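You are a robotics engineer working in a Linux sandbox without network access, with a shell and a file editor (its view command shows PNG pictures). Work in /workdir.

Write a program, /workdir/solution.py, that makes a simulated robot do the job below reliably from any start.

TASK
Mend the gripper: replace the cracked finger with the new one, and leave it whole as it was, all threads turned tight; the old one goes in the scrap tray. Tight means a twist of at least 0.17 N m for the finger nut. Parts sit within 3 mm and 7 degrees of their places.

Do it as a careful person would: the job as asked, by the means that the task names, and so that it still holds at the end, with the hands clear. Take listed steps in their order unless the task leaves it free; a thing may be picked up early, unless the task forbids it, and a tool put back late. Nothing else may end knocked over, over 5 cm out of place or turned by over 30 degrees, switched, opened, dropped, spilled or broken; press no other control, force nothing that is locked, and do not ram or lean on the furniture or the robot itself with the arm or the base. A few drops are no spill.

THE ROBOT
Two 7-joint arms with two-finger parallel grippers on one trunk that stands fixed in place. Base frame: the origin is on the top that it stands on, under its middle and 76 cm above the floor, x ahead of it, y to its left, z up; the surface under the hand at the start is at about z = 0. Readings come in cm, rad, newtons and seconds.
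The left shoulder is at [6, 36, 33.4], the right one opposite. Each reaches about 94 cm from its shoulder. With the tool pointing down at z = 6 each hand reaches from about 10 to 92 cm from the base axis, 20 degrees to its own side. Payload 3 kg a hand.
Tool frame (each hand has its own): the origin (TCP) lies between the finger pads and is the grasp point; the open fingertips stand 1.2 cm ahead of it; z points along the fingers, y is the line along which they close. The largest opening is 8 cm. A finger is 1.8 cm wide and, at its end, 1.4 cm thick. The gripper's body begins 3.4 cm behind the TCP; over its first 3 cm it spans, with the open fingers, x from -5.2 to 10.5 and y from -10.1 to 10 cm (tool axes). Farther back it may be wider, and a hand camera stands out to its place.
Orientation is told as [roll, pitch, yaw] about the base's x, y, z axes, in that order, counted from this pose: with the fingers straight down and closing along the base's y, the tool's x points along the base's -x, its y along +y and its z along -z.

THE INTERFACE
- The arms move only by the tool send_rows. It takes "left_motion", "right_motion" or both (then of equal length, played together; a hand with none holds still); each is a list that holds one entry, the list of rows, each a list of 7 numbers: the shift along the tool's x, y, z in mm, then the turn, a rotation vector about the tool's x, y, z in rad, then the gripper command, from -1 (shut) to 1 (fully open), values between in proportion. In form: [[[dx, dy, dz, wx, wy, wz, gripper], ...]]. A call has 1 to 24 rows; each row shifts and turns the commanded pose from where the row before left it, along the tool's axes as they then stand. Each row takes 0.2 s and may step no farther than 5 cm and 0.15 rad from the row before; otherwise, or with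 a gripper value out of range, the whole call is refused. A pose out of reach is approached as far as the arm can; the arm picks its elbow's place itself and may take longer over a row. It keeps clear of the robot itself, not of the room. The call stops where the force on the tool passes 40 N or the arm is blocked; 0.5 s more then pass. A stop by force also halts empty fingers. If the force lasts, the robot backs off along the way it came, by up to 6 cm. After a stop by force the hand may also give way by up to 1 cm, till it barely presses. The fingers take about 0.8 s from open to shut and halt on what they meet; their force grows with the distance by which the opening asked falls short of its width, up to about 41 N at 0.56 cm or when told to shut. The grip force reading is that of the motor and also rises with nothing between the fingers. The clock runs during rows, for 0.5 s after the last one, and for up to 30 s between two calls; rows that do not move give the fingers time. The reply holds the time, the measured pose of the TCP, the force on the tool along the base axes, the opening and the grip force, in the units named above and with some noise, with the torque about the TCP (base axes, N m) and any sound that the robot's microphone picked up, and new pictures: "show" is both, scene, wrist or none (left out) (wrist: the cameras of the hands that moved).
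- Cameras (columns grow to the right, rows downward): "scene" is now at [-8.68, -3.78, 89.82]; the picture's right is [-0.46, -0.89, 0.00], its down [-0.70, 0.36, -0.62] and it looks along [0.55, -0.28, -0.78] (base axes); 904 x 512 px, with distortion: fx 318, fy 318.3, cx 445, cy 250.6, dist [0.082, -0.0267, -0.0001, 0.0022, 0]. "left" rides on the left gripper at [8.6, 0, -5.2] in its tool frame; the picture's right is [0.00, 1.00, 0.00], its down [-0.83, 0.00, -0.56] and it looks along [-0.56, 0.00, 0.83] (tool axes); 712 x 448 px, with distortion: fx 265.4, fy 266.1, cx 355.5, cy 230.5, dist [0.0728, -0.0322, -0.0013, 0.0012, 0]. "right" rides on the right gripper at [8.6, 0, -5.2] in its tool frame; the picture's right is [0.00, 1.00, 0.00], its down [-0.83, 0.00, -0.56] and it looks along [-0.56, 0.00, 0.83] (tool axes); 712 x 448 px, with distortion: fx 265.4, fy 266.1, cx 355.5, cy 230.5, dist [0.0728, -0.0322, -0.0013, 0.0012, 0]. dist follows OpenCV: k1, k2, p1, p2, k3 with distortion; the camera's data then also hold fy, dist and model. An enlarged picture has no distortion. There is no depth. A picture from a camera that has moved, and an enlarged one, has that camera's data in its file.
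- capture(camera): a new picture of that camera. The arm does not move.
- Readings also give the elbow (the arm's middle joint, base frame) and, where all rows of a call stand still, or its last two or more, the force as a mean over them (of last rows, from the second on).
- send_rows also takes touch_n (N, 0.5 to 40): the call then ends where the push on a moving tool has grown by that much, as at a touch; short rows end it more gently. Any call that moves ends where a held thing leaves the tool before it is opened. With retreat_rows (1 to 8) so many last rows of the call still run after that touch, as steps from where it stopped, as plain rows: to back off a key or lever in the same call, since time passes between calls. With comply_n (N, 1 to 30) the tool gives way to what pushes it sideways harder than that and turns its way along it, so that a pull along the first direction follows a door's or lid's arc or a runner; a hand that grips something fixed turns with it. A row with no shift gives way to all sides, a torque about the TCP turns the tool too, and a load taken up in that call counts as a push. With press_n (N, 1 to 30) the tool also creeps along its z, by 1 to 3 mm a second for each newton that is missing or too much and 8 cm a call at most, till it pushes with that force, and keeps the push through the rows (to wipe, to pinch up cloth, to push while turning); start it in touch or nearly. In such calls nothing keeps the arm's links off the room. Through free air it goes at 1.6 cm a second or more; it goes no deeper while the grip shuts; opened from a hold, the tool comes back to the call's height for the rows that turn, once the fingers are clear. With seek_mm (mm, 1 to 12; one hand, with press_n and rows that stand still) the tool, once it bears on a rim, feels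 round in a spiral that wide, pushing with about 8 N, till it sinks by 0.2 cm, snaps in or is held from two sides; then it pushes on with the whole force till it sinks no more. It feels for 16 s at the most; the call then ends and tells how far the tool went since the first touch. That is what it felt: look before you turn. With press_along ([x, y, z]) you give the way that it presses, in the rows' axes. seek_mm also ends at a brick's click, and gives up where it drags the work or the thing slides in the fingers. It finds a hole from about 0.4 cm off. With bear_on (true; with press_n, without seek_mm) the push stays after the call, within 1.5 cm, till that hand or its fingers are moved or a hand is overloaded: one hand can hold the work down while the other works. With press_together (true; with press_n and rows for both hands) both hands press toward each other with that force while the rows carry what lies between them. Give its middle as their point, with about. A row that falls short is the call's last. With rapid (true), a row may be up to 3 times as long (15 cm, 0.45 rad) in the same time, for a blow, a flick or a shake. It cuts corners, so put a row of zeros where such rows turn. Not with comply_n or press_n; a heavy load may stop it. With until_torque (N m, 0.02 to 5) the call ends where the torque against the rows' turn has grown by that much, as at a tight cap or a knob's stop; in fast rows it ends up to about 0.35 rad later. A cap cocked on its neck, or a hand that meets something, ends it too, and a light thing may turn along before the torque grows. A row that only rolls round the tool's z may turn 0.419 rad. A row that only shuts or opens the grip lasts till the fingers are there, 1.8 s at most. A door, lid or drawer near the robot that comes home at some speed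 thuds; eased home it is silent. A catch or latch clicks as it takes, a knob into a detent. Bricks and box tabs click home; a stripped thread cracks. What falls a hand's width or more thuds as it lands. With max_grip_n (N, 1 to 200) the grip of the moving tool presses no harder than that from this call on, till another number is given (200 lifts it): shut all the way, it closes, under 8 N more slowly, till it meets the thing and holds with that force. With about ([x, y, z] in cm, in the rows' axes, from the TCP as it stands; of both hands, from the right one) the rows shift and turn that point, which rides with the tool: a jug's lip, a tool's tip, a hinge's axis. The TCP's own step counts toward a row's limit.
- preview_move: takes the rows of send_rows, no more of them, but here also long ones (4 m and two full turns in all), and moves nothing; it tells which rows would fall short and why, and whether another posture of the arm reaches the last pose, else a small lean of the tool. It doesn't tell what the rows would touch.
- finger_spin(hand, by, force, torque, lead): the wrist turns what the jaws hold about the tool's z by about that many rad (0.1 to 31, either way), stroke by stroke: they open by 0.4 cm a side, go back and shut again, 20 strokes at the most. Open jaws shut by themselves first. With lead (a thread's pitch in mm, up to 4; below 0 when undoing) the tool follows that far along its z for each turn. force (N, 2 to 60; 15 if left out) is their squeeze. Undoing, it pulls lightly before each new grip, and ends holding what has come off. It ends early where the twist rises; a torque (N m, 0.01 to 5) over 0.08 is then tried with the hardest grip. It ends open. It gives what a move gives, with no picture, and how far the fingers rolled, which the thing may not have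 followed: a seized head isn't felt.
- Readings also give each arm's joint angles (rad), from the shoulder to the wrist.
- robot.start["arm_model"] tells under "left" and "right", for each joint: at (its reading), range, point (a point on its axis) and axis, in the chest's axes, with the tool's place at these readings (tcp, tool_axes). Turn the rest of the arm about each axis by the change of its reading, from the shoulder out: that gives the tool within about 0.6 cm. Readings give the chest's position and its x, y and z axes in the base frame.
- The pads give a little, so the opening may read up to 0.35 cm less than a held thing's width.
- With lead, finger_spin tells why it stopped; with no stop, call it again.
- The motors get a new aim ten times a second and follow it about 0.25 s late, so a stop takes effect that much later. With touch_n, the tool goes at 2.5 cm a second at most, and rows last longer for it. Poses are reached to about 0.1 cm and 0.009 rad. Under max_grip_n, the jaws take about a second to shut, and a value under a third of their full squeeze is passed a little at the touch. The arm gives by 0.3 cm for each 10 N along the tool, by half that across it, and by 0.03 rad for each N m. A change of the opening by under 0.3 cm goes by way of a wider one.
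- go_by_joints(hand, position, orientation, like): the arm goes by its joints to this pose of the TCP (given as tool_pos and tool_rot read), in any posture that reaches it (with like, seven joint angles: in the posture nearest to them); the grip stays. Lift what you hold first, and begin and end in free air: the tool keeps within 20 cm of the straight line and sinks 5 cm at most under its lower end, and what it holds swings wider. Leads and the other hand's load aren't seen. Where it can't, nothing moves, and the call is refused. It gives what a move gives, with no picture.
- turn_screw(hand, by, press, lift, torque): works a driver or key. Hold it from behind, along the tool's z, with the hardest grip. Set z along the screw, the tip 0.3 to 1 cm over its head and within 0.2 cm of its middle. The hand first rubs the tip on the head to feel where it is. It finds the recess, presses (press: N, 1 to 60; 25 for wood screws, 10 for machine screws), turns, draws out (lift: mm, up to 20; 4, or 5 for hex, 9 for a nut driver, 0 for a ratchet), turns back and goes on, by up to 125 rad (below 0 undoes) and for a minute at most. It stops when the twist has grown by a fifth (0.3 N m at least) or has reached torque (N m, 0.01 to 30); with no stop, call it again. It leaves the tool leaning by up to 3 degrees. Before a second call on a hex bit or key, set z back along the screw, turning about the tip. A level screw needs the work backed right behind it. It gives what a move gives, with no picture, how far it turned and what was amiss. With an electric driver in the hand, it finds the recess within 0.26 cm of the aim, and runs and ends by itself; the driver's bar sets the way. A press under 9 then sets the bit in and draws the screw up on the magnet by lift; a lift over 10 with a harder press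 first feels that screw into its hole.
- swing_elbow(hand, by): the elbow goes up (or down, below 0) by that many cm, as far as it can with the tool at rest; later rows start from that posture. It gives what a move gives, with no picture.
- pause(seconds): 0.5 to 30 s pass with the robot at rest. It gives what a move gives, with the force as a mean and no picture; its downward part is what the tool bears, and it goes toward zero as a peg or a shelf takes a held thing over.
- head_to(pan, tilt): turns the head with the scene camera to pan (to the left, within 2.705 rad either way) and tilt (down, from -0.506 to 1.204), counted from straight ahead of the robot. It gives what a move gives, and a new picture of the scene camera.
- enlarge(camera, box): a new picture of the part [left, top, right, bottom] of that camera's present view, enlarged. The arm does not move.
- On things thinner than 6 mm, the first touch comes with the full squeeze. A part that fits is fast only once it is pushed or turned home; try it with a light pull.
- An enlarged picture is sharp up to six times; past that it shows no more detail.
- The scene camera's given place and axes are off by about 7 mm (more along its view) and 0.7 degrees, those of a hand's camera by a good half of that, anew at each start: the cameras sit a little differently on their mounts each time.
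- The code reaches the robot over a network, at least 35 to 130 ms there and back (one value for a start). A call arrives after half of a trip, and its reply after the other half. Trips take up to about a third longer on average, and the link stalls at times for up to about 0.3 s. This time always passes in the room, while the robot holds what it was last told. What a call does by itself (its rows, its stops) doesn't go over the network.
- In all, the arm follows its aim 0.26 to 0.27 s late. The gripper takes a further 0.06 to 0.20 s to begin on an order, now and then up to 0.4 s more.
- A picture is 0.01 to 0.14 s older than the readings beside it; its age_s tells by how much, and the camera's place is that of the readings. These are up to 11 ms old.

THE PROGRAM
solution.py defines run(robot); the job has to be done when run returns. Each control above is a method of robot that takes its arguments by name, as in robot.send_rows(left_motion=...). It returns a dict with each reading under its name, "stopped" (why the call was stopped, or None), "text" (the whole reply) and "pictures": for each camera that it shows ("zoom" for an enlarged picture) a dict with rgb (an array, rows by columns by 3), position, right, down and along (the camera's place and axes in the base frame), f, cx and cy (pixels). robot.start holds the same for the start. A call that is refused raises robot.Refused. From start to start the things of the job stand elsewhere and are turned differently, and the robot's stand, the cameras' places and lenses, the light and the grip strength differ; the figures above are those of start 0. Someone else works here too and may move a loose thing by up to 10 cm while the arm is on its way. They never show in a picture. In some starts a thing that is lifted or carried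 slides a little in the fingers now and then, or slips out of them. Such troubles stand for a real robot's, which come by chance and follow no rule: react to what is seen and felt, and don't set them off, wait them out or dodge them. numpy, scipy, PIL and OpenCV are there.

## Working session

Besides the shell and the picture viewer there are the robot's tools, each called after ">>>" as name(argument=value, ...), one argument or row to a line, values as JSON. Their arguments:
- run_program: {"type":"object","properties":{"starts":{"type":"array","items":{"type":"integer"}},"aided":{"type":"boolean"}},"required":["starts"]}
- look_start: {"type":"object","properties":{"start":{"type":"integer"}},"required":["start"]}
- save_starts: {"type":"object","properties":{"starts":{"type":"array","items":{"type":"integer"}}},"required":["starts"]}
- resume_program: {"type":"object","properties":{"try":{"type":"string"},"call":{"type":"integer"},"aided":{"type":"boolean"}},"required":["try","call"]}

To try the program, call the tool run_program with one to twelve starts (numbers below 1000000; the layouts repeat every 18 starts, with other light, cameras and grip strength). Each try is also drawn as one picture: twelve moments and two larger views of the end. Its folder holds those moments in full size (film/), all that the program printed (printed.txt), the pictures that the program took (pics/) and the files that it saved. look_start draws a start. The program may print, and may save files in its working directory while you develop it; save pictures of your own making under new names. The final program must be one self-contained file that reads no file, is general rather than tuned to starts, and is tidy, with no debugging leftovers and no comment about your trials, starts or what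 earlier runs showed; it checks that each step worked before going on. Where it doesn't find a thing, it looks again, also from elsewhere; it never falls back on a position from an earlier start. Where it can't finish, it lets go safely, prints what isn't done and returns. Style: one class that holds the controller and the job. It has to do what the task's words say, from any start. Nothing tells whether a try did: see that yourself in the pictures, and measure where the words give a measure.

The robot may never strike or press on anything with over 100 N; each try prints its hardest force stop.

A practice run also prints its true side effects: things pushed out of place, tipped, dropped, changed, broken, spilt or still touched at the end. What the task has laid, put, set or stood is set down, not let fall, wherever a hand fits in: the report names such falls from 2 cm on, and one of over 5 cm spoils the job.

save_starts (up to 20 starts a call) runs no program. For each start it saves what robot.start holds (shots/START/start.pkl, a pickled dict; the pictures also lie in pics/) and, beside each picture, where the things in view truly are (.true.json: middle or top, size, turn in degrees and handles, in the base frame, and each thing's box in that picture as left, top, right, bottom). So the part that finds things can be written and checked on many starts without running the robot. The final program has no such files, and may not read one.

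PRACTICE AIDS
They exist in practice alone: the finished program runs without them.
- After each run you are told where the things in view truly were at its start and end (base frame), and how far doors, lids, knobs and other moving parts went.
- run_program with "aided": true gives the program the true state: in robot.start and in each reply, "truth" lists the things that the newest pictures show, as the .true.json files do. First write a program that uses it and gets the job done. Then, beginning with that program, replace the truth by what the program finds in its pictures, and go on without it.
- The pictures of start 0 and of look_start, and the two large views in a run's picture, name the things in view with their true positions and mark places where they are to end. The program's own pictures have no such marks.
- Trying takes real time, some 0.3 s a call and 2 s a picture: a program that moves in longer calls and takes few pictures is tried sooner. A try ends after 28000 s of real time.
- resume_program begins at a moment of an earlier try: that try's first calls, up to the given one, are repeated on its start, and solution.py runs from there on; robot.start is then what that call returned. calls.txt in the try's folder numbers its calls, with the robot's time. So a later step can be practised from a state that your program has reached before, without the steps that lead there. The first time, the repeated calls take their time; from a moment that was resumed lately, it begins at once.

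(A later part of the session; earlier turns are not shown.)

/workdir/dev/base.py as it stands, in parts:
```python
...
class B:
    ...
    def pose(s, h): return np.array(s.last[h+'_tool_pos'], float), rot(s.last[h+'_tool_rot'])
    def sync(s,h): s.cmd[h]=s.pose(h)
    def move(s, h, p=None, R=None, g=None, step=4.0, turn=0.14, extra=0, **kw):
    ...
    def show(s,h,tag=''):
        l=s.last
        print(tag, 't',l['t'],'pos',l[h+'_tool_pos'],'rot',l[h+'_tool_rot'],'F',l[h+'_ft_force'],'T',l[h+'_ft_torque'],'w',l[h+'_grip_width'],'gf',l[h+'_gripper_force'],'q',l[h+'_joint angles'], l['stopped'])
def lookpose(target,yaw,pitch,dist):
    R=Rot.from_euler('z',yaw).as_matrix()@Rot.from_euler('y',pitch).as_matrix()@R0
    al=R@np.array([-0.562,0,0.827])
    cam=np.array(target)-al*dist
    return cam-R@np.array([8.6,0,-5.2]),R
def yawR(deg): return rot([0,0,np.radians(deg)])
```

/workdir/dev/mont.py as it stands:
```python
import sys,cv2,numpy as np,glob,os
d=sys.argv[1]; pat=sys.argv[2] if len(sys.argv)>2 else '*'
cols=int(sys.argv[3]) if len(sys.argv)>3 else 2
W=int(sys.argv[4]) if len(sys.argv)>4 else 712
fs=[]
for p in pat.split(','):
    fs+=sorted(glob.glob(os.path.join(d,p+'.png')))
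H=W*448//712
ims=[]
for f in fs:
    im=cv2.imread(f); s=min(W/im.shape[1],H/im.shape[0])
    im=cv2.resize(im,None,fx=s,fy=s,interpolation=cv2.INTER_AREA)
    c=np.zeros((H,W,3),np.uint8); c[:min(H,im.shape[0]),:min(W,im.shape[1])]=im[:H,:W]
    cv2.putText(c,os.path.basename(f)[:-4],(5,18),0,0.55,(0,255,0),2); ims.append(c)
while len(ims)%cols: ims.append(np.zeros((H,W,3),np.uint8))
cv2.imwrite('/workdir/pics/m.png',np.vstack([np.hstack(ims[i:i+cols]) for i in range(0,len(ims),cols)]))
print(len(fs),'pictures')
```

```bash
cd /workdir; cut -c1-420 runs/004_start0/printed.txt; python3 dev/mont.py runs/004_start0/pics '*zoom' 4 450
```

```text
t: 83.0 | right_tool_pos: [59.12, -22.66, 15.01] | right_tool_rot: [0.005, 0.005, 2.093] | right_ft_force: [1.1, 0.5, 0.5] | right_mean force: [-0.05, 0.17, 0.0] | right_ft_torque: [-0.02, 0.0, 0.02] | right_grip_width: 3.65 | right_gripper_force: 0.1 | fingers rolled: -6.283 | strokes: 4
[([59.1, -22.6, 13.5], 29.0, 0)]
t: 120.7 | right_tool_pos: [59.06, -22.56, 15.07] | right_tool_rot: [0.009, 0.008, 2.091] | right_ft_force: [-0.6, 1.0, 0.1] | right_mean force: [0.15, 0.32, 0.19] | right_ft_torque: [0.04, 0.01, 0.01] | right_grip_width: 3.65 | right_gripper_force: 0.0 | fingers rolled: -6.283 | strokes: 4
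[([59.1, -22.6, 13.6], 28.0, 0)]
t: 157.5 | right_tool_pos: [59.1, -22.62, 15.17] | right_tool_rot: [0.009, 0.015, 2.105] | right_ft_force: [0.7, -0.6, 0.0] | right_mean force: [0.09, 0.04, 0.1] | right_ft_torque: [0.0, 0.01, 0.0] | right_grip_width: 3.65 | right_gripper_force: 0.1 | fingers rolled: -6.283 | strokes: 4
[([59.1, -22.6, 13.7], 29.0, 0)]
t: 194.9 | right_tool_pos: [59.09, -22.59, 15.27] | right_tool_rot: [0.009, 0.019, 2.11] | right_ft_force: [1.0, 0.5, -0.4] | right_mean force: [-0.11, 0.1, -0.1] | right_ft_torque: [0.0, 0.0, -0.02] | right_grip_width: 3.65 | right_gripper_force: 0.0 | fingers rolled: -6.283 | strokes: 4
[([59.1, -22.6, 13.8], 28.0, 0)]
t: 232.6 | right_tool_pos: [59.11, -22.65, 15.37] | right_tool_rot: [0.007, 0.023, 2.11] | right_ft_force: [0.3, -0.5, 1.0] | right_mean force: [0.1, 0.07, 0.02] | right_ft_torque: [0.03, -0.02, 0.0] | right_grip_width: 3.65 | right_gripper_force: 0.0 | fingers rolled: -6.283 | strokes: 4
[([59.1, -22.6, 13.9], 27.0, 0)]
t: 270.1 | right_tool_pos: [59.1, -22.62, 15.49] | right_tool_rot: [0.0, 0.024, 2.117] | right_ft_force: [-0.6, -1.1, 0.2] | right_mean force: [0.1, -0.06, 0.03] | right_ft_torque: [-0.03, -0.02, -0.01] | right_grip_width: 3.6 | right_gripper_force: 0.0 | fingers rolled: -6.283 | strokes: 4
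[([59.1, -22.6, 14.0], 25.0, 0)]
t: 309.5 | right_tool_pos: [59.11, -22.54, 15.58] | right_tool_rot: [0.003, 0.024, 2.121] | right_ft_force: [-0.5, 0.7, -0.4] | right_mean force: [-0.13, -0.43, -0.27] | right_ft_torque: [0.01, -0.03, 0.0] | right_grip_width: 3.71 | right_gripper_force: 0.0 | fingers rolled: -6.283 | strokes: 4
[([59.1, -22.6, 14.0], 21.0, 0)]
t: 355.3 | right_tool_pos: [59.06, -22.48, 15.75] | right_tool_rot: [-0.003, 0.03, 2.086] | right_ft_force: [0.2, 0.2, -0.6] | right_mean force: [0.1, -0.12, -0.05] | right_ft_torque: [0.03, 0.04, 0.04] | right_grip_width: 3.59 | right_gripper_force: 0.1 | fingers rolled: -6.283 | strokes: 5
[([59.1, -22.6, 14.0], 25.0, 0)]
t: 400.8 | right_tool_pos: [59.02, -22.39, 15.93] | right_tool_rot: [-0.005, 0.038, 2.06] | right_ft_force: [0.5, 0.5, -0.3] | right_mean force: [-0.04, 0.09, 0.12] | right_ft_torque: [0.01, -0.01, -0.01] | right_grip_width: 3.58 | right_gripper_force: 0.0 | fingers rolled: -6.283 | strokes: 5
[([59.1, -22.5, 14.0], 25.0, 0)]
t: 446.5 | right_tool_pos: [59.13, -22.59, 16.12] | right_tool_rot: [-0.011, 0.042, 2.042] | right_ft_force: [-0.6, 0.2, 0.0] | right_mean force: [0.03, -0.08, -0.05] | right_ft_torque: [0.02, 0.01, 0.03] | right_grip_width: 3.71 | right_gripper_force: 0.1 | fingers rolled: -6.283 | strokes: 5
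[([59.1, -22.5, 14.0], 25.0, 0)]
t: 492.7 | right_tool_pos: [59.14, -22.65, 16.31] | right_tool_rot: [-0.022, 0.039, 2.018] | right_ft_force: [-0.6, 0.2, 0.0] | right_mean force: [-0.11, -0.13, 0.11] | right_ft_torque: [0.03, 0.0, -0.02] | right_grip_width: 3.66 | right_gripper_force: 0.1 | fingers rolled: -6.283 | strokes: 5
[([59.1, -22.5, 14.0], 25.0, 0)]
t: 540.6 | right_tool_pos: [59.01, -22.32, 16.42] | right_tool_rot: [-0.028, 0.037, 2.016] | right_ft_force: [0.5, -0.9, 0.1] | right_mean force: [0.37, 0.46, -0.29] | right_ft_torque: [0.02, -0.02, -0.01] | right_grip_width: 3.65 | right_gripper_force: 0.1 | fingers rolled: -6.283 | strokes: 6
[([59.1, -22.4, 14.0], 170.0, 0)]
{'stopped': None, 't': 540.6, 'left_tool_pos': [55.0, 7.06, 29.81], 'left_tool_rot': [0.004, -0.853, -1.482], 'left_ft_force': [0.4, -0.9, -0.2], 'left_mean force': [0.16, -0.08, -0.03], 'left_ft_torque': [-0.03, -0.02, -0.01], 'left_grip_width': 8.01, 'left_gripper_force': 0.0, 'left_joint angles': [0.632, 0.007, -0.241, 2.281, 1.194, 0.801, -1.953], 'left_elbow': [13.93, 32.51, 64.89], 'right_tool_pos': [59.01, -22
12 pictures
```

View /workdir/pics/m.png

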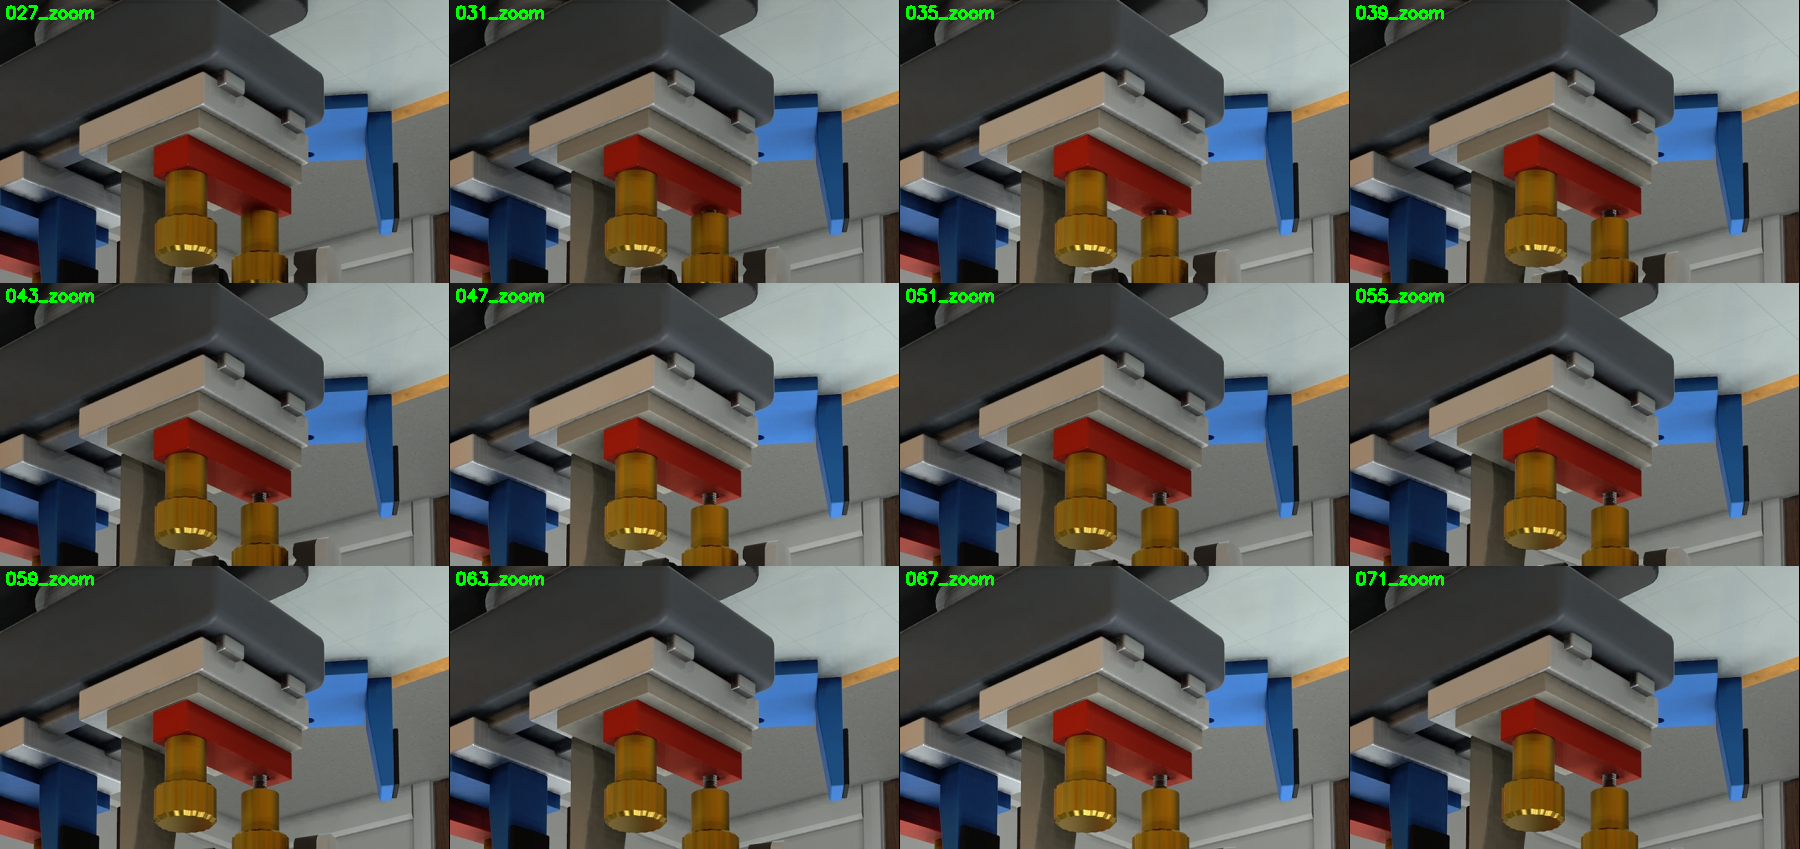

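```bash
cd /workdir; cat >> dev/base.py <<'EOF'
def brief(r,h='right'):
    o='left' if h=='right' else 'right'
    return ' | '.join(l.replace(h+'_','') for l in r['text'].split('\n') if not l.startswith((o,'chest','head',h+'_joint',h+'_elbow')))
def tr(r,name,near=None):
    return [(x['centre'],x['yaw'],x['tilt']) for x in r.get('truth',[]) if x['name']==name and 'centre' in x and (near is None or np.linalg.norm(np.array(x['centre'][:2])-near[:2])<3)]
def gw(w): return w/4-1
def roll(b,h,ang,dz=0,rate=0.41,**kw):
    n=int(np.ceil(abs(ang)/rate))
    rows=[[0,0,dz*10/n,0,0,ang/n,b.g[h]]]*n
    b.last=b.r.send_rows(**{h+'_motion':[rows]},**kw)
    p,R=b.cmd[h]
    b.cmd[h]=(p+R[:,2]*dz,R@Rot.from_rotvec([0,0,ang]).as_matrix())
    if b.last['stopped']: print('STOP',b.last['stopped']); b.sync(h)
    return b.last
def settle(b,h,p,R,n=3,tol=0.015):
    for i in range(n):
        pm,Rm=b.pose(h); e=p-pm; w=Rot.from_matrix(R@Rm.T).as_rotvec()
        if np.linalg.norm(e)<tol and np.linalg.norm(w)<0.003: break
        pc,Rc=b.cmd[h]
        b.move(h,pc+e,Rot.from_rotvec(w).as_matrix()@Rc,extra=1)
    pm,Rm=b.pose(h)
    print('settle',i,np.round(pm-p,2),'cmd off',np.round(b.cmd[h][0]-p,2))
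EOF
cat > dev/e4.py <<'EOF'
import time
def run(robot):
    b=B(robot); h='right'
    b.move('left',[55,15,36])
    p,R=lookpose([57.5,-21,13],np.radians(-85),-0.75,34)
    b.move('left',p,R,extra=2)
    n=np.array([59.1,-22.65,14.9])
    b.move(h,n+[0,0,15],yawR(-45),g=gw(3.2))
    b.move(h,n+[0,0,5]); b.show(h)
    for d in ([.03,0,0],[.03,0,0],[.03,0,0],[-.03,0,0],[-.03,0,0],[-.03,0,0],[0,.05,0],[0,-.05,0],[0,0,.05],[0,0,-.05],[0,0,0],[0,0,0]):
        b.move(h,b.cmd[h][0]+d); print(d,np.round(b.pose(h)[0]-b.cmd[h][0],2),b.last['right_tool_rot'])
    for k in [-1]*4+[1]*4:
        roll(b,h,k*1.0); print(np.round(b.pose(h)[0]-b.cmd[h][0],2),b.last['right_tool_rot'],b.last['right_joint angles'],b.last['t'])
    roll(b,h,-4.0);print(np.round(b.pose(h)[0]-b.cmd[h][0],2),b.last['right_tool_rot'],b.last['right_joint angles'],b.last['t'])
    roll(b,h,4.0);print(np.round(b.pose(h)[0]-b.cmd[h][0],2),b.last['right_tool_rot'],b.last['right_joint angles'],b.last['t'])
    settle(b,h,n+[0,0,5],yawR(-45))
    b.move(h,b.cmd[h][0]+[0,0,-5.1],step=1); b.show(h)
    settle(b,h,n+[0,0,-0.1],yawR(-45))
    b.move(h,g=-1,max_grip_n=30); print(brief(b.last))
    for i in range(10):
        roll(b,h,-0.03); print(b.last['right_tool_rot'][2],b.last['right_ft_torque'],b.last['right_ft_force'])
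    roll(b,h,-4.0,dz=-0.068); print(brief(b.last))
    r=robot.enlarge(camera='right',box=[276,280,436,400]); print(tr(r,'finger nut',n),tr(r,'gripper'))
    for k in range(3):
        b.move(h,g=gw(3.1)); print(brief(b.last))
        roll(b,h,4.3); print(brief(b.last))
        b.move(h,g=-1); print(brief(b.last))
        roll(b,h,-4.3,dz=-0.068); print(brief(b.last))
    r=robot.enlarge(camera='left',box=[296,190,416,270]); print(tr(r,'finger nut',n),tr(r,'gripper'))
EOF
cat dev/base.py dev/e4.py > solution.py
```

```text
(no output)
```

>>> run_program(
  starts=[0],
  aided=true,
)

```text
start 0: the program ran to its end; ended at 79 s after 59 calls; force stops 0; side effects: grip nut0 is still touched; picture: runs/005_start0/film.png
truly, at the start (base frame, cm): new finger middle [65.5, -36.0, 4.1], turned -168.0 degrees; clamp bar middle [57.5, -21.1, 11.1], turned 45.0 degrees; new finger middle [49.1, -29.3, 12.9], turned -135.0 degrees; clamp bar middle [47.9, -30.6, 11.1], turned 45.0 degrees; finger nut middle [59.1, -22.6, 13.3], turned 45.0 degrees; finger nut middle [55.9, -19.4, 13.3], turned 45.0 degrees; finger nut middle [49.5, -32.2, 13.3], turned 45.0 degrees; finger nut middle [46.2, -29.0, 13.3], turned 45.0 degrees; cracked finger middle [56.2, -22.3, 12.9], turned 45.0 degrees; scrap tray top [39.6, -41.7, 1.3], turned 45.0 degrees; scrap tray middle [39.6, -41.7, 2.4], turned 45.0 degrees; gripper middle [52.7, -25.8, 6.9], turned 45.0 degrees; gripper leaflet middle [27.4, -4.4, 13.3], turned 30.0 degrees; gripper service board middle [54.8, -27.9, 0.5], turned 45.0 degrees; toy eggplant middle [68.9, 15.5, 1.6], turned 54.0 degrees; small screwdriver middle [54.2, 23.9, 0.7], turned 92.0 degrees
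truly, at the end (base frame, cm): new finger middle [65.5, -36.0, 4.1], turned -168.0 degrees; clamp bar middle [57.5, -21.0, 11.1], turned 45.0 degrees; new finger middle [49.1, -29.3, 12.9], turned -135.0 degrees; clamp bar middle [47.9, -30.6, 11.1], turned 45.0 degrees; finger nut middle [59.1, -22.6, 13.6], turned -49.0 degrees; finger nut middle [55.9, -19.4, 13.3], turned 45.0 degrees; finger nut middle [49.5, -32.2, 13.3], turned 45.0 degrees; finger nut middle [46.2, -29.0, 13.3], turned 45.0 degrees; cracked finger middle [56.2, -22.3, 12.9], turned 45.0 degrees; scrap tray top [39.6, -41.7, 1.3], turned 45.0 degrees; gripper middle [52.7, -25.8, 6.9], turned 45.0 degrees; gripper service board middle [54.8, -27.9, 0.5], turned 45.0 degrees; toy eggplant middle [68.9, 15.5, 1.6], turned 54.0 degrees; small screwdriver middle [54.2, 23.9, 0.7], turned 92.0 degrees; scrap tray middle [39.6, -41.7, 2.4], turned 45.0 degrees; gripper leaflet middle [27.4, -4.4, 13.3], turned 30.0 degrees
ce: 23.9 | right joints allow a turn about the tool's z of: [1.047, -5.411]
t: 61.7 | tool_pos: [59.18, -22.59, 14.96] | tool_rot: [0.002, 0.002, -2.768] | ft_force: [-0.4, 0.5, -0.1] | ft_torque: [0.05, -0.08, 0.01] | grip_width: 2.3 | gripper_force: 24.0 | right joints allow a turn about the tool's z of: [5.236, -1.047]
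t: 62.9 | tool_pos: [59.12, -22.68, 14.93] | tool_rot: [0.002, 0.002, -2.767] | ft_force: [-0.9, -0.1, 0.4] | mean force: [-0.32, 0.25, -0.1] | ft_torque: [0.01, 0.01, 0.01] | grip_width: 3.1 | gripper_force: 0.0 | right joints allow a turn about the tool's z of: [5.236, -1.047]
t: 65.8 | tool_pos: [59.09, -22.6, 14.95] | tool_rot: [-0.002, -0.002, -0.789] | ft_force: [-0.3, -1.0, -0.2] | ft_torque: [0.0, -0.06, 0.03] | grip_width: 3.1 | gripper_force: 0.0 | right joints allow a turn about the tool's z of: [1.047, -5.411]
t: 67.5 | tool_pos: [59.11, -22.61, 14.97] | tool_rot: [0.0, -0.002, -0.787] | ft_force: [0.2, 0.4, 0.6] | mean force: [0.22, 0.43, 0.06] | ft_torque: [0.0, 0.01, 0.02] | grip_width: 2.32 | gripper_force: 24.7 | right joints allow a turn about the tool's z of: [1.047, -5.411]
t: 70.3 | tool_pos: [59.12, -22.6, 15.06] | tool_rot: [0.005, 0.0, -2.764] | ft_force: [0.0, -0.9, -0.7] | ft_torque: [0.01, 0.04, 0.02] | grip_width: 2.32 | gripper_force: 24.9 | right joints allow a turn about the tool's z of: [5.236, -1.047]
t: 71.3 | tool_pos: [59.12, -22.6, 15.06] | tool_rot: [0.005, 0.0, -2.768] | ft_force: [-0.4, -0.4, -0.3] | mean force: [0.18, -0.17, -0.19] | ft_torque: [0.02, 0.02, -0.01] | grip_width: 3.09 | gripper_force: 0.2 | right joints allow a turn about the tool's z of: [5.236, -1.047]
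t: 74.1 | tool_pos: [59.14, -22.64, 15.13] | tool_rot: [0.002, -0.002, -0.793] | ft_force: [-0.1, -0.6, 0.6] | ft_torque: [-0.04, 0.01, 0.02] | grip_width: 3.09 | gripper_force: 0.0 | right joints allow a turn about the tool's z of: [1.047, -5.411]
t: 75.8 | tool_pos: [59.13, -22.64, 15.12] | tool_rot: [0.002, -0.002, -0.787] | ft_force: [-0.7, 0.4, 0.5] | mean force: [0.23, 0.15, 0.13] | ft_torque: [-0.01, -0.02, 0.0] | grip_width: 2.28 | gripper_force: 23.6 | right joints allow a turn about the tool's z of: [1.047, -5.411]
t: 78.8 | tool_pos: [59.05, -22.63, 15.2] | tool_rot: [0.002, -0.002, -2.766] | ft_force: [-0.6, 0.3, 0.2] | ft_torque: [-0.01, 0.04, 0.05] | grip_width: 2.28 | gripper_force: 24.2 | right joints allow a turn about the tool's z of: [5.236, -1.047]
[([59.1, -22.6, 13.6], -49.0, 0)] [([52.7, -25.8, 6.9], 45.0, 0)]
```

```bash
cd /workdir; cat runs/005_start0/printed.txt
```

```text
 t 8.6 pos [59.06, -22.87, 20.02] rot [-0.002, 0.0, -0.788] F [0.0, -0.5, -0.7] T [-0.01, -0.02, 0.04] w 3.15 gf 0.0 q [-0.171, 0.192, 0.417, 2.211, -0.113, 0.761, 1.11] None
[0.03, 0, 0] [-0.03 -0.13  0.04] [-0.002, 0.0, -0.788]
[0.03, 0, 0] [ 0.02 -0.19  0.06] [-0.002, 0.0, -0.788]
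[0.03, 0, 0] [ 0.03 -0.09  0.06] [-0.002, 0.0, -0.788]
[-0.03, 0, 0] [ 0.06 -0.09  0.05] [-0.002, 0.0, -0.788]
[-0.03, 0, 0] [-0.01 -0.02  0.03] [-0.002, 0.0, -0.788]
[-0.03, 0, 0] [ 0.03 -0.03  0.03] [-0.002, 0.0, -0.788]
[0, 0.05, 0] [ 0.03 -0.08  0.03] [-0.002, 0.0, -0.788]
[0, -0.05, 0] [ 0.03 -0.03  0.03] [-0.002, 0.0, -0.788]
[0, 0, 0.05] [ 0.03 -0.03 -0.02] [-0.002, 0.0, -0.788]
[0, 0, -0.05] [ 0.03 -0.03  0.03] [-0.002, 0.0, -0.788]
[0, 0, 0] [ 0.03 -0.03  0.03] [-0.002, 0.0, -0.788]
[0, 0, 0] [ 0.03 -0.03  0.03] [-0.002, 0.0, -0.788]
[-0.02  0.01 -0.07] [-0.002, 0.0, 0.222] [-0.255, 0.204, 0.506, 2.211, -0.147, 0.757, 0.127] 19.3
[-0.05  0.01 -0.03] [-0.002, 0.004, 1.222] [-0.4, 0.225, 0.654, 2.21, -0.201, 0.764, -0.834] 20.5
[ 0.03 -0.04  0.01] [0.003, -0.002, 2.22] [-0.513, 0.25, 0.77, 2.203, -0.248, 0.777, -1.801] 21.7
[ 0.01 -0.05  0.02] [0.002, -0.005, -3.065] [-0.684, 0.305, 0.946, 2.197, -0.349, 0.798, -2.73] 22.9
[-0.04 -0.04  0.09] [0.002, -0.002, 2.206] [-0.522, 0.248, 0.777, 2.206, -0.244, 0.775, -1.789] 24.1
[-0.02  0.02  0.04] [-0.005, -0.002, 1.209] [-0.374, 0.216, 0.627, 2.213, -0.187, 0.756, -0.831] 25.3
[0.03 0.01 0.07] [0.0, 0.0, 0.208] [-0.244, 0.202, 0.496, 2.21, -0.138, 0.759, 0.136] 26.5
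[-0.07  0.05  0.1 ] [0.0, 0.0, -0.791] [-0.126, 0.188, 0.377, 2.213, -0.101, 0.754, 1.108] 27.7
[-0.05 -0.05 -0.01] [0.002, 0.0, -3.061] [-0.677, 0.297, 0.937, 2.204, -0.34, 0.787, -2.738] 30.3
[0.02 0.08 0.08] [0.0, 0.0, -0.792] [-0.119, 0.192, 0.372, 2.21, -0.101, 0.757, 1.112] 32.9
settle 2 [-0.04 -0.06 -0.05] cmd off [ 0.04 -0.06 -0.06]
 t 37.7 pos [59.04, -22.72, 14.79] rot [0.0, 0.0, -0.782] F [0.6, -0.3, 0.0] T [0.0, 0.02, -0.03] w 3.15 gf 0.1 q [-0.154, 0.298, 0.394, 2.231, -0.19, 0.644, 1.159] None
settle 2 [ 0.   -0.01 -0.04] cmd off [ 0.06  0.06 -0.08]
t: 42.4 | tool_pos: [59.13, -22.64, 14.77] | tool_rot: [0.0, 0.0, -0.782] | ft_force: [-0.2, 1.1, 0.7] | mean force: [0.43, 0.39, -0.01] | ft_torque: [-0.03, 0.01, -0.01] | grip_width: 2.29 | gripper_force: 24.5 | right joints allow a turn about the tool's z of: [1.047, -5.411]
-0.758 [-0.01, 0.03, -0.12] [-0.4, -0.2, 0.1]
-0.73 [0.02, -0.02, -0.06] [0.0, 0.4, -1.1]
-0.698 [0.02, 0.0, -0.1] [-0.4, 1.7, 0.8]
-0.669 [-0.02, 0.01, -0.03] [0.6, -0.3, 1.1]
-0.639 [-0.02, -0.01, -0.1] [-0.6, 0.3, -0.2]
-0.608 [0.03, 0.03, -0.09] [-0.4, 0.2, 0.4]
-0.58 [0.0, -0.02, -0.01] [-1.6, -3.2, 0.1]
-0.545 [-0.04, 0.02, 0.0] [0.6, -0.3, 0.4]
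-0.513 [-0.04, 0.03, -0.03] [3.5, -1.4, -0.3]
-0.482 [0.0, 0.02, 0.01] [0.1, -0.2, -0.2]
t: 52.9 | tool_pos: [59.09, -22.65, 14.83] | tool_rot: [0.002, -0.003, -2.765] | ft_force: [-5.2, -2.0, 0.2] | ft_torque: [0.15, 0.07, 0.04] | grip_width: 2.29 | gripper_force: 24.1 | right joints allow a turn about the tool's z of: [5.236, -1.047]
[([59.1, -22.6, 13.4], -69.0, 0)] [([52.7, -25.8, 6.9], 45.0, 0)]
t: 54.4 | tool_pos: [59.09, -22.65, 14.83] | tool_rot: [0.002, -0.003, -2.763] | ft_force: [-0.5, -0.4, 0.1] | mean force: [-0.12, -0.12, -0.1] | ft_torque: [-0.01, 0.0, 0.0] | grip_width: 3.11 | gripper_force: 0.1 | right joints allow a turn about the tool's z of: [5.236, -1.047]
t: 57.2 | tool_pos: [59.11, -22.57, 14.87] | tool_rot: [0.004, 0.001, -0.794] | ft_force: [-0.3, -0.4, 0.3] | ft_torque: [0.0, 0.05, 0.02] | grip_width: 3.11 | gripper_force: 0.1 | right joints allow a turn about the tool's z of: [1.047, -5.411]
t: 58.9 | tool_pos: [59.09, -22.58, 14.88] | tool_rot: [-0.002, 0.0, -0.784] | ft_force: [-0.4, -1.3, 0.4] | mean force: [-0.5, -0.61, 0.21] | ft_torque: [0.03, 0.01, -0.01] | grip_width: 2.3 | gripper_force: 23.9 | right joints allow a turn about the tool's z of: [1.047, -5.411]
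t: 61.7 | tool_pos: [59.18, -22.59, 14.96] | tool_rot: [0.002, 0.002, -2.768] | ft_force: [-0.4, 0.5, -0.1] | ft_torque: [0.05, -0.08, 0.01] | grip_width: 2.3 | gripper_force: 24.0 | right joints allow a turn about the tool's z of: [5.236, -1.047]
t: 62.9 | tool_pos: [59.12, -22.68, 14.93] | tool_rot: [0.002, 0.002, -2.767] | ft_force: [-0.9, -0.1, 0.4] | mean force: [-0.32, 0.25, -0.1] | ft_torque: [0.01, 0.01, 0.01] | grip_width: 3.1 | gripper_force: 0.0 | right joints allow a turn about the tool's z of: [5.236, -1.047]
t: 65.8 | tool_pos: [59.09, -22.6, 14.95] | tool_rot: [-0.002, -0.002, -0.789] | ft_force: [-0.3, -1.0, -0.2] | ft_torque: [0.0, -0.06, 0.03] | grip_width: 3.1 | gripper_force: 0.0 | right joints allow a turn about the tool's z of: [1.047, -5.411]
t: 67.5 | tool_pos: [59.11, -22.61, 14.97] | tool_rot: [0.0, -0.002, -0.787] | ft_force: [0.2, 0.4, 0.6] | mean force: [0.22, 0.43, 0.06] | ft_torque: [0.0, 0.01, 0.02] | grip_width: 2.32 | gripper_force: 24.7 | right joints allow a turn about the tool's z of: [1.047, -5.411]
t: 70.3 | tool_pos: [59.12, -22.6, 15.06] | tool_rot: [0.005, 0.0, -2.764] | ft_force: [0.0, -0.9, -0.7] | ft_torque: [0.01, 0.04, 0.02] | grip_width: 2.32 | gripper_force: 24.9 | right joints allow a turn about the tool's z of: [5.236, -1.047]
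t: 71.3 | tool_pos: [59.12, -22.6, 15.06] | tool_rot: [0.005, 0.0, -2.768] | ft_force: [-0.4, -0.4, -0.3] | mean force: [0.18, -0.17, -0.19] | ft_torque: [0.02, 0.02, -0.01] | grip_width: 3.09 | gripper_force: 0.2 | right joints allow a turn about the tool's z of: [5.236, -1.047]
t: 74.1 | tool_pos: [59.14, -22.64, 15.13] | tool_rot: [0.002, -0.002, -0.793] | ft_force: [-0.1, -0.6, 0.6] | ft_torque: [-0.04, 0.01, 0.02] | grip_width: 3.09 | gripper_force: 0.0 | right joints allow a turn about the tool's z of: [1.047, -5.411]
t: 75.8 | tool_pos: [59.13, -22.64, 15.12] | tool_rot: [0.002, -0.002, -0.787] | ft_force: [-0.7, 0.4, 0.5] | mean force: [0.23, 0.15, 0.13] | ft_torque: [-0.01, -0.02, 0.0] | grip_width: 2.28 | gripper_force: 23.6 | right joints allow a turn about the tool's z of: [1.047, -5.411]
t: 78.8 | tool_pos: [59.05, -22.63, 15.2] | tool_rot: [0.002, -0.002, -2.766] | ft_force: [-0.6, 0.3, 0.2] | ft_torque: [-0.01, 0.04, 0.05] | grip_width: 2.28 | gripper_force: 24.2 | right joints allow a turn about the tool's z of: [5.236, -1.047]
[([59.1, -22.6, 13.6], -49.0, 0)] [([52.7, -25.8, 6.9], 45.0, 0)]
```

```bash
cd /workdir; cat > dev/e5.py <<'EOF'
def run(robot):
    b=B(robot); h='right'
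    b.move('left',[45,30,42])
    p,R=lookpose([55,-25,0],0,0.59,52)
    b.move(h,p,R,extra=1)
    r=robot.capture(camera=h)
    nf=[x for x in r['truth'] if x['name']=='new finger' and x['centre'][2]<8]
    c=[52.67,-25.81,12.5]
    for yaw,pitch in [(-45,0.59),(-45,0),(45,0),(135,0),(135,0.75),(225,0)]:
        p,R=lookpose(c,np.radians(yaw),pitch,28)
        b.move(h,p,R,extra=1); b.show(h)
        robot.enlarge(camera=h,box=[246,150,466,310])
    for yaw,pitch in [(135,0.2),(45,0.2),(-45,0.2)]:
        p,R=lookpose(nf[0]['centre'],np.radians(yaw),pitch,30)
        b.move(h,p,R,extra=1); b.show(h)
        robot.enlarge(camera=h,box=[286,180,426,280])
EOF
cat dev/base.py dev/e5.py > solution.py
```

```text
(no output)
```

>>> run_program(
  starts=[1,4,10,16],
  aided=true,
)

```text
start 1: the program ran to its end; ended at 32 s after 21 calls; force stops 0; side effects: none; picture: runs/006_start1/film.png
truly, at the start (base frame, cm): new finger middle [75.5, -12.8, 4.1], turned -9.0 degrees; clamp bar middle [57.5, -21.1, 11.1], turned 45.0 degrees; new finger middle [49.1, -29.4, 12.9], turned -135.0 degrees; clamp bar middle [47.9, -30.6, 11.1], turned 45.0 degrees; finger nut middle [59.1, -22.6, 13.3], turned 45.0 degrees; finger nut middle [55.9, -19.4, 13.3], turned 45.0 degrees; finger nut middle [49.5, -32.3, 13.3], turned 45.0 degrees; finger nut middle [46.2, -29.0, 13.3], turned 45.0 degrees; cracked finger middle [56.2, -22.3, 12.9], turned 45.0 degrees; scrap tray top [39.6, -41.7, 1.3], turned 45.0 degrees; gripper leaflet middle [28.8, -5.3, 13.3], turned 56.0 degrees; scrap tray middle [39.6, -41.7, 2.4], turned 45.0 degrees; gripper middle [52.7, -25.8, 6.9], turned 45.0 degrees; small screwdriver middle [54.2, 23.9, 0.7], turned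 92.0 degrees; gripper service board middle [54.8, -27.9, 0.5], turned 45.0 degrees; marker middle [39.9, 24.5, 0.9], turned 128.0 degrees
truly, at the end (base frame, cm): new finger middle [75.5, -12.8, 4.1], turned -9.0 degrees; clamp bar middle [57.5, -21.1, 11.1], turned 45.0 degrees; new finger middle [49.1, -29.4, 12.9], turned -135.0 degrees; clamp bar middle [47.9, -30.6, 11.1], turned 45.0 degrees; finger nut middle [59.1, -22.6, 13.3], turned 45.0 degrees; finger nut middle [55.9, -19.4, 13.3], turned 45.0 degrees; finger nut middle [49.5, -32.3, 13.3], turned 45.0 degrees; finger nut middle [46.2, -29.0, 13.3], turned 45.0 degrees; cracked finger middle [56.2, -22.3, 12.9], turned 45.0 degrees; scrap tray top [39.6, -41.7, 1.3], turned 45.0 degrees; gripper middle [52.7, -25.8, 6.9], turned 45.0 degrees; toy eggplant middle [68.9, 15.5, 1.6], turned 54.0 degrees; gripper service board middle [54.8, -27.9, 0.5], turned 45.0 degrees; flat wooden bar middle [45.5, 28.6, 0.8], turned 72.0 degrees; small play cup middle [36.1, 39.9, 3.0], turned 45.0 degrees; marker middle [39.9, 24.5, 0.9], turned 128.0 degrees
 t 8.0 pos [55.57, -28.51, 31.46] rot [-0.002, 0.594, -0.785] F [0.2, 0.2, -0.6] T [-0.03, 0.03, -0.01] w 8.0 gf 0.0 q [-0.138, 0.129, 0.134, 1.943, 0.389, 1.518, 0.675] None
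 t 9.8 pos [47.65, -20.63, 30.61] rot [0.002, 0.0, -0.785] F [-0.4, 0.3, -0.7] T [0.0, 0.01, -0.02] w 8.0 gf 0.1 q [0.0, -0.298, 0.34, 2.447, 0.119, 0.979, 1.045] None
 t 13.1 pos [47.55, -30.76, 30.43] rot [0.004, -0.002, 0.785] F [0.6, -0.2, 0.4] T [0.0, -0.02, 0.02] w 8.0 gf 0.0 q [0.138, -0.356, -0.014, 2.524, 0.0, 0.976, -0.66] None
 t 16.3 pos [57.78, -30.87, 30.54] rot [0.002, 0.0, 2.354] F [0.6, 0.5, 0.8] T [-0.02, -0.01, -0.05] w 8.0 gf 0.1 q [0.272, -0.052, -0.171, 2.201, -0.012, 0.993, -2.246] None
 t 18.4 pos [47.71, -20.81, 30.49] rot [0.0, 0.751, 2.354] F [-1.1, -0.1, 0.0] T [-0.04, -0.01, -0.03] w 8.0 gf 0.0 q [0.279, -0.332, 0.274, 2.588, -0.874, 0.887, -1.23] None
 t 21.9 pos [57.73, -20.7, 30.51] rot [-0.002, 0.0, -2.353] F [-0.2, -0.2, 0.8] T [0.01, 0.0, -0.03] w 8.0 gf 0.0 q [0.553, 0.003, -0.267, 2.136, 0.003, 1.002, -3.646] None
 t 25.2 pos [78.44, -15.62, 24.87] rot [0.004, 0.199, 2.358] F [0.7, -0.8, 0.9] T [-0.03, 0.01, -0.03] w 8.0 gf 0.0 q [0.611, 0.719, -0.422, 1.319, 0.112, 1.056, -2.112] None
 t 28.4 pos [72.62, -15.66, 24.97] rot [0.0, 0.199, 0.789] F [-0.1, -0.1, 0.0] T [0.05, -0.01, -0.02] w 8.0 gf 0.0 q [0.754, 0.756, -0.641, 1.279, 0.319, 1.403, -0.653] None
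 t 31.7 pos [72.54, -9.75, 24.99] rot [0.0, 0.201, -0.782] F [0.2, -0.7, 0.4] T [0.04, -0.01, 0.02] w 8.0 gf 0.0 q [0.841, 0.813, -0.782, 1.269, 0.716, 1.415, 0.81] None

start 4: the program ran to its end; ended at 33 s after 21 calls; force stops 0; side effects: none; picture: runs/006_start4/film.png
truly, at the start (base frame, cm): new finger middle [66.3, -16.4, 4.1], turned 89.0 degrees; clamp bar middle [57.5, -21.1, 11.1], turned 45.0 degrees; new finger middle [49.1, -29.3, 12.9], turned -135.0 degrees; clamp bar middle [47.9, -30.6, 11.1], turned 45.0 degrees; finger nut middle [59.1, -22.6, 13.3], turned 45.0 degrees; finger nut middle [55.9, -19.4, 13.3], turned 45.0 degrees; finger nut middle [49.5, -32.2, 13.3], turned 45.0 degrees; finger nut middle [46.2, -29.0, 13.3], turned 45.0 degrees; cracked finger middle [56.2, -22.3, 12.9], turned 45.0 degrees; scrap tray top [39.6, -41.7, 1.3], turned 45.0 degrees; gripper middle [52.7, -25.8, 6.9], turned 45.0 degrees; scrap tray middle [39.6, -41.7, 2.4], turned 45.0 degrees; toy eggplant middle [68.9, 15.5, 1.6], turned 54.0 degrees; gripper service board middle [54.8, -27.9, 0.5], turned 45.0 degrees; gripper leaflet middle [25.5, -5.4, 13.3], turned 30.0 degrees; small screwdriver middle [54.2, 23.9, 0.7], turned 92.0 degrees
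truly, at the end (base frame, cm): new finger middle [66.3, -16.4, 4.1], turned 89.0 degrees; clamp bar middle [57.5, -21.1, 11.1], turned 45.0 degrees; new finger middle [49.1, -29.3, 12.9], turned -135.0 degrees; clamp bar middle [47.9, -30.6, 11.1], turned 45.0 degrees; finger nut middle [59.1, -22.6, 13.3], turned 45.0 degrees; finger nut middle [55.9, -19.4, 13.3], turned 45.0 degrees; finger nut middle [49.5, -32.2, 13.3], turned 45.0 degrees; finger nut middle [46.2, -29.0, 13.3], turned 45.0 degrees; cracked finger middle [56.2, -22.3, 12.9], turned 45.0 degrees; scrap tray top [39.6, -41.7, 1.3], turned 45.0 degrees; gripper middle [52.7, -25.8, 6.9], turned 45.0 degrees; gripper service board middle [54.8, -27.9, 0.5], turned 45.0 degrees; toy eggplant middle [68.9, 15.5, 1.6], turned 54.0 degrees; flat wooden bar middle [45.5, 28.6, 0.8], turned 72.0 degrees; small play cup middle [36.1, 39.9, 3.0], turned 45.0 degrees; gripper leaflet middle [25.5, -5.4, 13.3], turned 30.0 degrees
 t 7.9 pos [55.59, -28.75, 31.42] rot [-0.003, 0.588, -0.792] F [-0.3, 0.2, -0.2] T [0.0, 0.03, -0.02] w 7.98 gf 0.0 q [-0.045, 0.127, 0.035, 1.946, 0.394, 1.518, 0.668] None
 t 9.9 pos [47.6, -20.7, 30.42] rot [0.0, -0.002, -0.784] F [-0.7, 0.5, 0.9] T [0.01, 0.0, -0.01] w 7.98 gf 0.0 q [0.093, -0.29, 0.253, 2.452, 0.084, 0.97, 1.07] None
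 t 13.3 pos [47.63, -30.9, 30.45] rot [0.002, -0.004, 0.787] F [0.6, 0.1, -0.3] T [-0.02, 0.0, 0.01] w 7.98 gf 0.1 q [0.216, -0.358, -0.093, 2.524, -0.035, 0.974, -0.637] None
 t 16.7 pos [57.68, -30.84, 30.43] rot [0.003, -0.004, 2.361] F [-0.3, -0.1, -0.5] T [0.0, 0.01, 0.0] w 7.98 gf 0.1 q [0.356, -0.052, -0.255, 2.204, -0.016, 0.993, -2.25] None
 t 18.8 pos [47.71, -20.89, 30.51] rot [-0.004, 0.75, 2.351] F [-0.4, 0.1, 0.2] T [0.0, 0.0, 0.03] w 7.98 gf 0.0 q [0.36, -0.326, 0.195, 2.587, -0.899, 0.904, -1.213] None
 t 22.4 pos [57.67, -20.74, 30.49] rot [-0.004, 0.0, -2.354] F [-0.1, 0.3, 0.1] T [-0.01, -0.02, 0.0] w 7.98 gf 0.1 q [0.628, 0.002, -0.342, 2.14, 0.003, 1.002, -3.644] None
 t 25.8 pos [69.3, -19.37, 24.91] rot [-0.002, 0.197, 2.356] F [-0.7, -1.2, -0.1] T [-0.01, -0.01, 0.02] w 7.98 gf 0.1 q [0.742, 0.396, -0.496, 1.84, 0.016, 0.852, -2.079] None
 t 29.2 pos [63.35, -19.34, 24.93] rot [0.0, 0.201, 0.787] F [0.0, 0.1, -1.1] T [0.04, 0.0, 0.01] w 7.98 gf 0.1 q [0.963, 0.424, -0.738, 1.813, 0.192, 1.189, -0.628] None
 t 32.6 pos [63.34, -13.32, 24.95] rot [0.002, 0.199, -0.785] F [0.2, 0.1, -0.7] T [0.03, -0.01, 0.01] w 7.98 gf 0.1 q [1.121, 0.506, -0.915, 1.798, 0.613, 1.204, 0.757] None

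start 10: the program ran to its end; ended at 30 s after 21 calls; force stops 0; side effects: none; picture: runs/006_start10/film.png
truly, at the start (base frame, cm): new finger middle [59.7, -34.1, 4.1], turned -131.0 degrees; clamp bar middle [57.5, -21.1, 11.1], turned 45.0 degrees; new finger middle [49.1, -29.4, 12.9], turned -135.0 degrees; clamp bar middle [47.9, -30.6, 11.1], turned 45.0 degrees; finger nut middle [59.1, -22.6, 13.3], turned 45.0 degrees; finger nut middle [55.9, -19.4, 13.3], turned 45.0 degrees; finger nut middle [49.5, -32.3, 13.3], turned 45.0 degrees; finger nut middle [46.2, -29.0, 13.3], turned 45.0 degrees; cracked finger middle [56.2, -22.3, 12.9], turned 45.0 degrees; scrap tray top [39.6, -41.7, 1.3], turned 45.0 degrees; toy eggplant middle [68.9, 15.5, 1.6], turned 54.0 degrees; gripper middle [52.7, -25.8, 6.9], turned 45.0 degrees; scrap tray middle [39.6, -41.7, 2.4], turned 45.0 degrees; gripper leaflet middle [28.6, -4.9, 13.3], turned 42.0 degrees; small screwdriver middle [54.2, 23.9, 0.7], turned 92.0 degrees; gripper service board middle [54.8, -27.9, 0.5], turned 45.0 degrees
truly, at the end (base frame, cm): new finger middle [59.7, -34.1, 4.1], turned -131.0 degrees; clamp bar middle [57.5, -21.1, 11.1], turned 45.0 degrees; new finger middle [49.1, -29.4, 12.9], turned -135.0 degrees; clamp bar middle [47.9, -30.6, 11.1], turned 45.0 degrees; finger nut middle [59.1, -22.6, 13.3], turned 45.0 degrees; finger nut middle [55.9, -19.4, 13.3], turned 45.0 degrees; finger nut middle [49.5, -32.3, 13.3], turned 45.0 degrees; finger nut middle [46.2, -29.0, 13.3], turned 45.0 degrees; cracked finger middle [56.2, -22.3, 12.9], turned 45.0 degrees; scrap tray top [39.6, -41.7, 1.3], turned 45.0 degrees; gripper middle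 [52.7, -25.8, 6.9], turned 45.0 degrees; gripper service board middle [54.8, -27.9, 0.5], turned 45.0 degrees; scrap tray middle [39.6, -41.7, 2.4], turned 45.0 degrees; gripper leaflet middle [28.6, -4.9, 13.3], turned 42.0 degrees; flat wooden bar middle [45.5, 28.6, 0.8], turned 72.0 degrees; small play cup middle [36.1, 39.9, 3.0], turned 45.0 degrees
 t 7.0 pos [55.47, -28.8, 31.39] rot [-0.003, 0.594, -0.785] F [0.3, 0.4, 0.2] T [0.0, 0.02, 0.01] w 8.02 gf 0.0 q [-0.127, 0.129, 0.119, 1.946, 0.387, 1.52, 0.668] None
 t 8.8 pos [47.64, -20.82, 30.5] rot [0.002, 0.0, -0.785] F [0.3, 0.3, -0.3] T [-0.02, 0.0, 0.02] w 8.02 gf 0.0 q [0.012, -0.298, 0.326, 2.452, 0.115, 0.974, 1.044] None
 t 12.0 pos [47.64, -30.84, 30.51] rot [0.0, -0.001, 0.783] F [0.2, 0.2, 0.1] T [0.01, -0.02, 0.0] w 8.02 gf 0.1 q [0.145, -0.356, -0.023, 2.522, -0.009, 0.974, -0.653] None
 t 15.2 pos [57.67, -30.86, 30.46] rot [0.0, 0.004, 2.36] F [0.5, 0.1, 0.5] T [0.01, 0.01, -0.01] w 8.02 gf 0.0 q [0.283, -0.056, -0.182, 2.21, -0.016, 0.986, -2.248] None
 t 17.2 pos [47.72, -20.82, 30.58] rot [0.003, 0.75, 2.36] F [0.1, 0.6, -0.8] T [-0.01, 0.01, 0.02] w 8.02 gf 0.1 q [0.291, -0.332, 0.262, 2.585, -0.878, 0.89, -1.234] None
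 t 20.6 pos [57.76, -20.7, 30.45] rot [-0.005, 0.002, -2.355] F [-0.2, 0.1, -0.3] T [-0.02, -0.02, -0.03] w 8.02 gf 0.0 q [0.562, 0.005, -0.276, 2.136, 0.007, 1.0, -3.648] None
 t 23.9 pos [62.69, -37.01, 25.0] rot [0.0, 0.199, 2.358] F [0.3, 0.1, 0.4] T [0.04, 0.01, -0.02] w 8.02 gf 0.0 q [0.414, 0.105, -0.41, 2.217, -0.157, 0.695, -2.234] None
 t 27.1 pos [56.73, -37.06, 24.99] rot [0.0, 0.199, 0.784] F [0.0, -0.7, 0.7] T [-0.02, 0.01, -0.04] w 8.02 gf 0.1 q [0.457, 0.063, -0.442, 2.197, -0.129, 1.035, -0.695] None
 t 30.3 pos [56.63, -31.1, 24.99] rot [-0.004, 0.201, -0.78] F [0.2, -0.8, 0.2] T [0.0, -0.03, -0.03] w 8.02 gf 0.1 q [0.48, 0.063, -0.431, 2.197, 0.199, 1.037, 0.714] None

start 16: the program ran to its end; ended at 31 s after 21 calls; force stops 0; side effects: none; picture: runs/006_start16/film.png
truly, at the start (base frame, cm): new finger middle [65.9, -15.9, 4.1], turned -66.0 degrees; clamp bar middle [57.5, -21.1, 11.1], turned 45.0 degrees; new finger middle [49.1, -29.4, 12.9], turned -135.0 degrees; clamp bar middle [47.9, -30.6, 11.1], turned 45.0 degrees; finger nut middle [59.1, -22.6, 13.3], turned 45.0 degrees; finger nut middle [55.9, -19.4, 13.3], turned 45.0 degrees; finger nut middle [49.5, -32.3, 13.3], turned 45.0 degrees; finger nut middle [46.2, -29.0, 13.3], turned 45.0 degrees; cracked finger middle [56.2, -22.3, 12.9], turned 45.0 degrees; scrap tray top [39.6, -41.7, 1.3], turned 45.0 degrees; gripper leaflet middle [41.7, -3.5, 13.3], turned 44.0 degrees; scrap tray middle [39.6, -41.7, 2.4], turned 45.0 degrees; gripper middle [52.7, -25.8, 6.9], turned 45.0 degrees; gripper service board middle [54.8, -27.9, 0.5], turned 45.0 degrees
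truly, at the end (base frame, cm): new finger middle [65.9, -15.9, 4.1], turned -66.0 degrees; clamp bar middle [57.5, -21.1, 11.1], turned 45.0 degrees; new finger middle [49.1, -29.4, 12.9], turned -135.0 degrees; clamp bar middle [47.9, -30.6, 11.1], turned 45.0 degrees; finger nut middle [59.1, -22.6, 13.3], turned 45.0 degrees; finger nut middle [55.9, -19.4, 13.3], turned 45.0 degrees; finger nut middle [49.5, -32.3, 13.3], turned 45.0 degrees; finger nut middle [46.2, -29.0, 13.3], turned 45.0 degrees; cracked finger middle [56.2, -22.3, 12.9], turned 45.0 degrees; scrap tray top [39.6, -41.7, 1.3], turned 45.0 degrees; gripper middle [52.7, -25.8, 6.9], turned 45.0 degrees; gripper leaflet middle [41.7, -3.5, 13.3], turned 44.0 degrees; gripper service board middle [54.8, -27.9, 0.5], turned 45.0 degrees; toy eggplant middle [68.9, 15.5, 1.6], turned 54.0 degrees; flat wooden bar middle [45.5, 28.6, 0.8], turned 72.0 degrees; small play cup middle [36.1, 39.9, 3.0], turned 45.0 degrees
 t 7.4 pos [55.59, -28.7, 31.42] rot [-0.002, 0.591, -0.787] F [0.1, 0.4, -0.4] T [-0.01, -0.01, -0.05] w 7.99 gf 0.1 q [-0.255, 0.133, 0.255, 1.944, 0.374, 1.511, 0.684] None
 t 9.2 pos [47.62, -20.74, 30.46] rot [-0.002, 0.002, -0.789] F [-0.7, 0.6, -0.9] T [-0.01, 0.02, 0.0] w 7.99 gf 0.1 q [-0.119, -0.311, 0.452, 2.447, 0.162, 0.984, 1.014] None
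 t 12.5 pos [47.59, -30.9, 30.45] rot [0.002, 0.0, 0.789] F [0.5, 0.1, 0.3] T [-0.04, -0.02, 0.0] w 7.99 gf 0.0 q [0.005, -0.358, 0.113, 2.524, 0.049, 0.976, -0.707] None
 t 15.7 pos [57.73, -30.82, 30.45] rot [0.003, -0.004, 2.355] F [-0.2, 0.1, -0.1] T [0.0, 0.0, -0.01] w 7.99 gf 0.0 q [0.138, -0.051, -0.038, 2.203, -0.002, 0.995, -2.253] None
 t 17.8 pos [47.64, -20.79, 30.5] rot [-0.005, 0.752, 2.349] F [-0.2, -0.7, -1.1] T [-0.02, 0.03, -0.01] w 7.99 gf 0.0 q [0.143, -0.351, 0.403, 2.595, -0.829, 0.852, -1.257] None
 t 21.2 pos [57.65, -20.75, 30.42] rot [0.0, 0.004, -2.355] F [0.6, -0.1, -0.6] T [0.01, 0.03, 0.04] w 7.99 gf 0.1 q [0.442, 0.0, -0.155, 2.143, 0.002, 0.995, -3.644] None
 t 24.5 pos [68.85, -18.79, 24.9] rot [0.0, 0.199, 2.359] F [-0.4, 1.2, -0.1] T [-0.04, 0.01, 0.0] w 7.99 gf 0.0 q [0.534, 0.356, -0.253, 1.85, -0.117, 0.855, -1.986] None
 t 27.7 pos [62.92, -18.84, 24.93] rot [0.005, 0.199, 0.789] F [-0.1, -0.6, 0.5] T [-0.01, -0.02, 0.02] w 7.99 gf 0.0 q [0.757, 0.358, -0.489, 1.826, 0.079, 1.176, -0.545] None
 t 31.0 pos [62.93, -12.96, 25.02] rot [-0.002, 0.203, -0.784] F [-0.1, -0.4, 0.1] T [0.02, -0.01, -0.01] w 7.99 gf 0.0 q [0.887, 0.393, -0.616, 1.819, 0.445, 1.14, 0.862] None
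```

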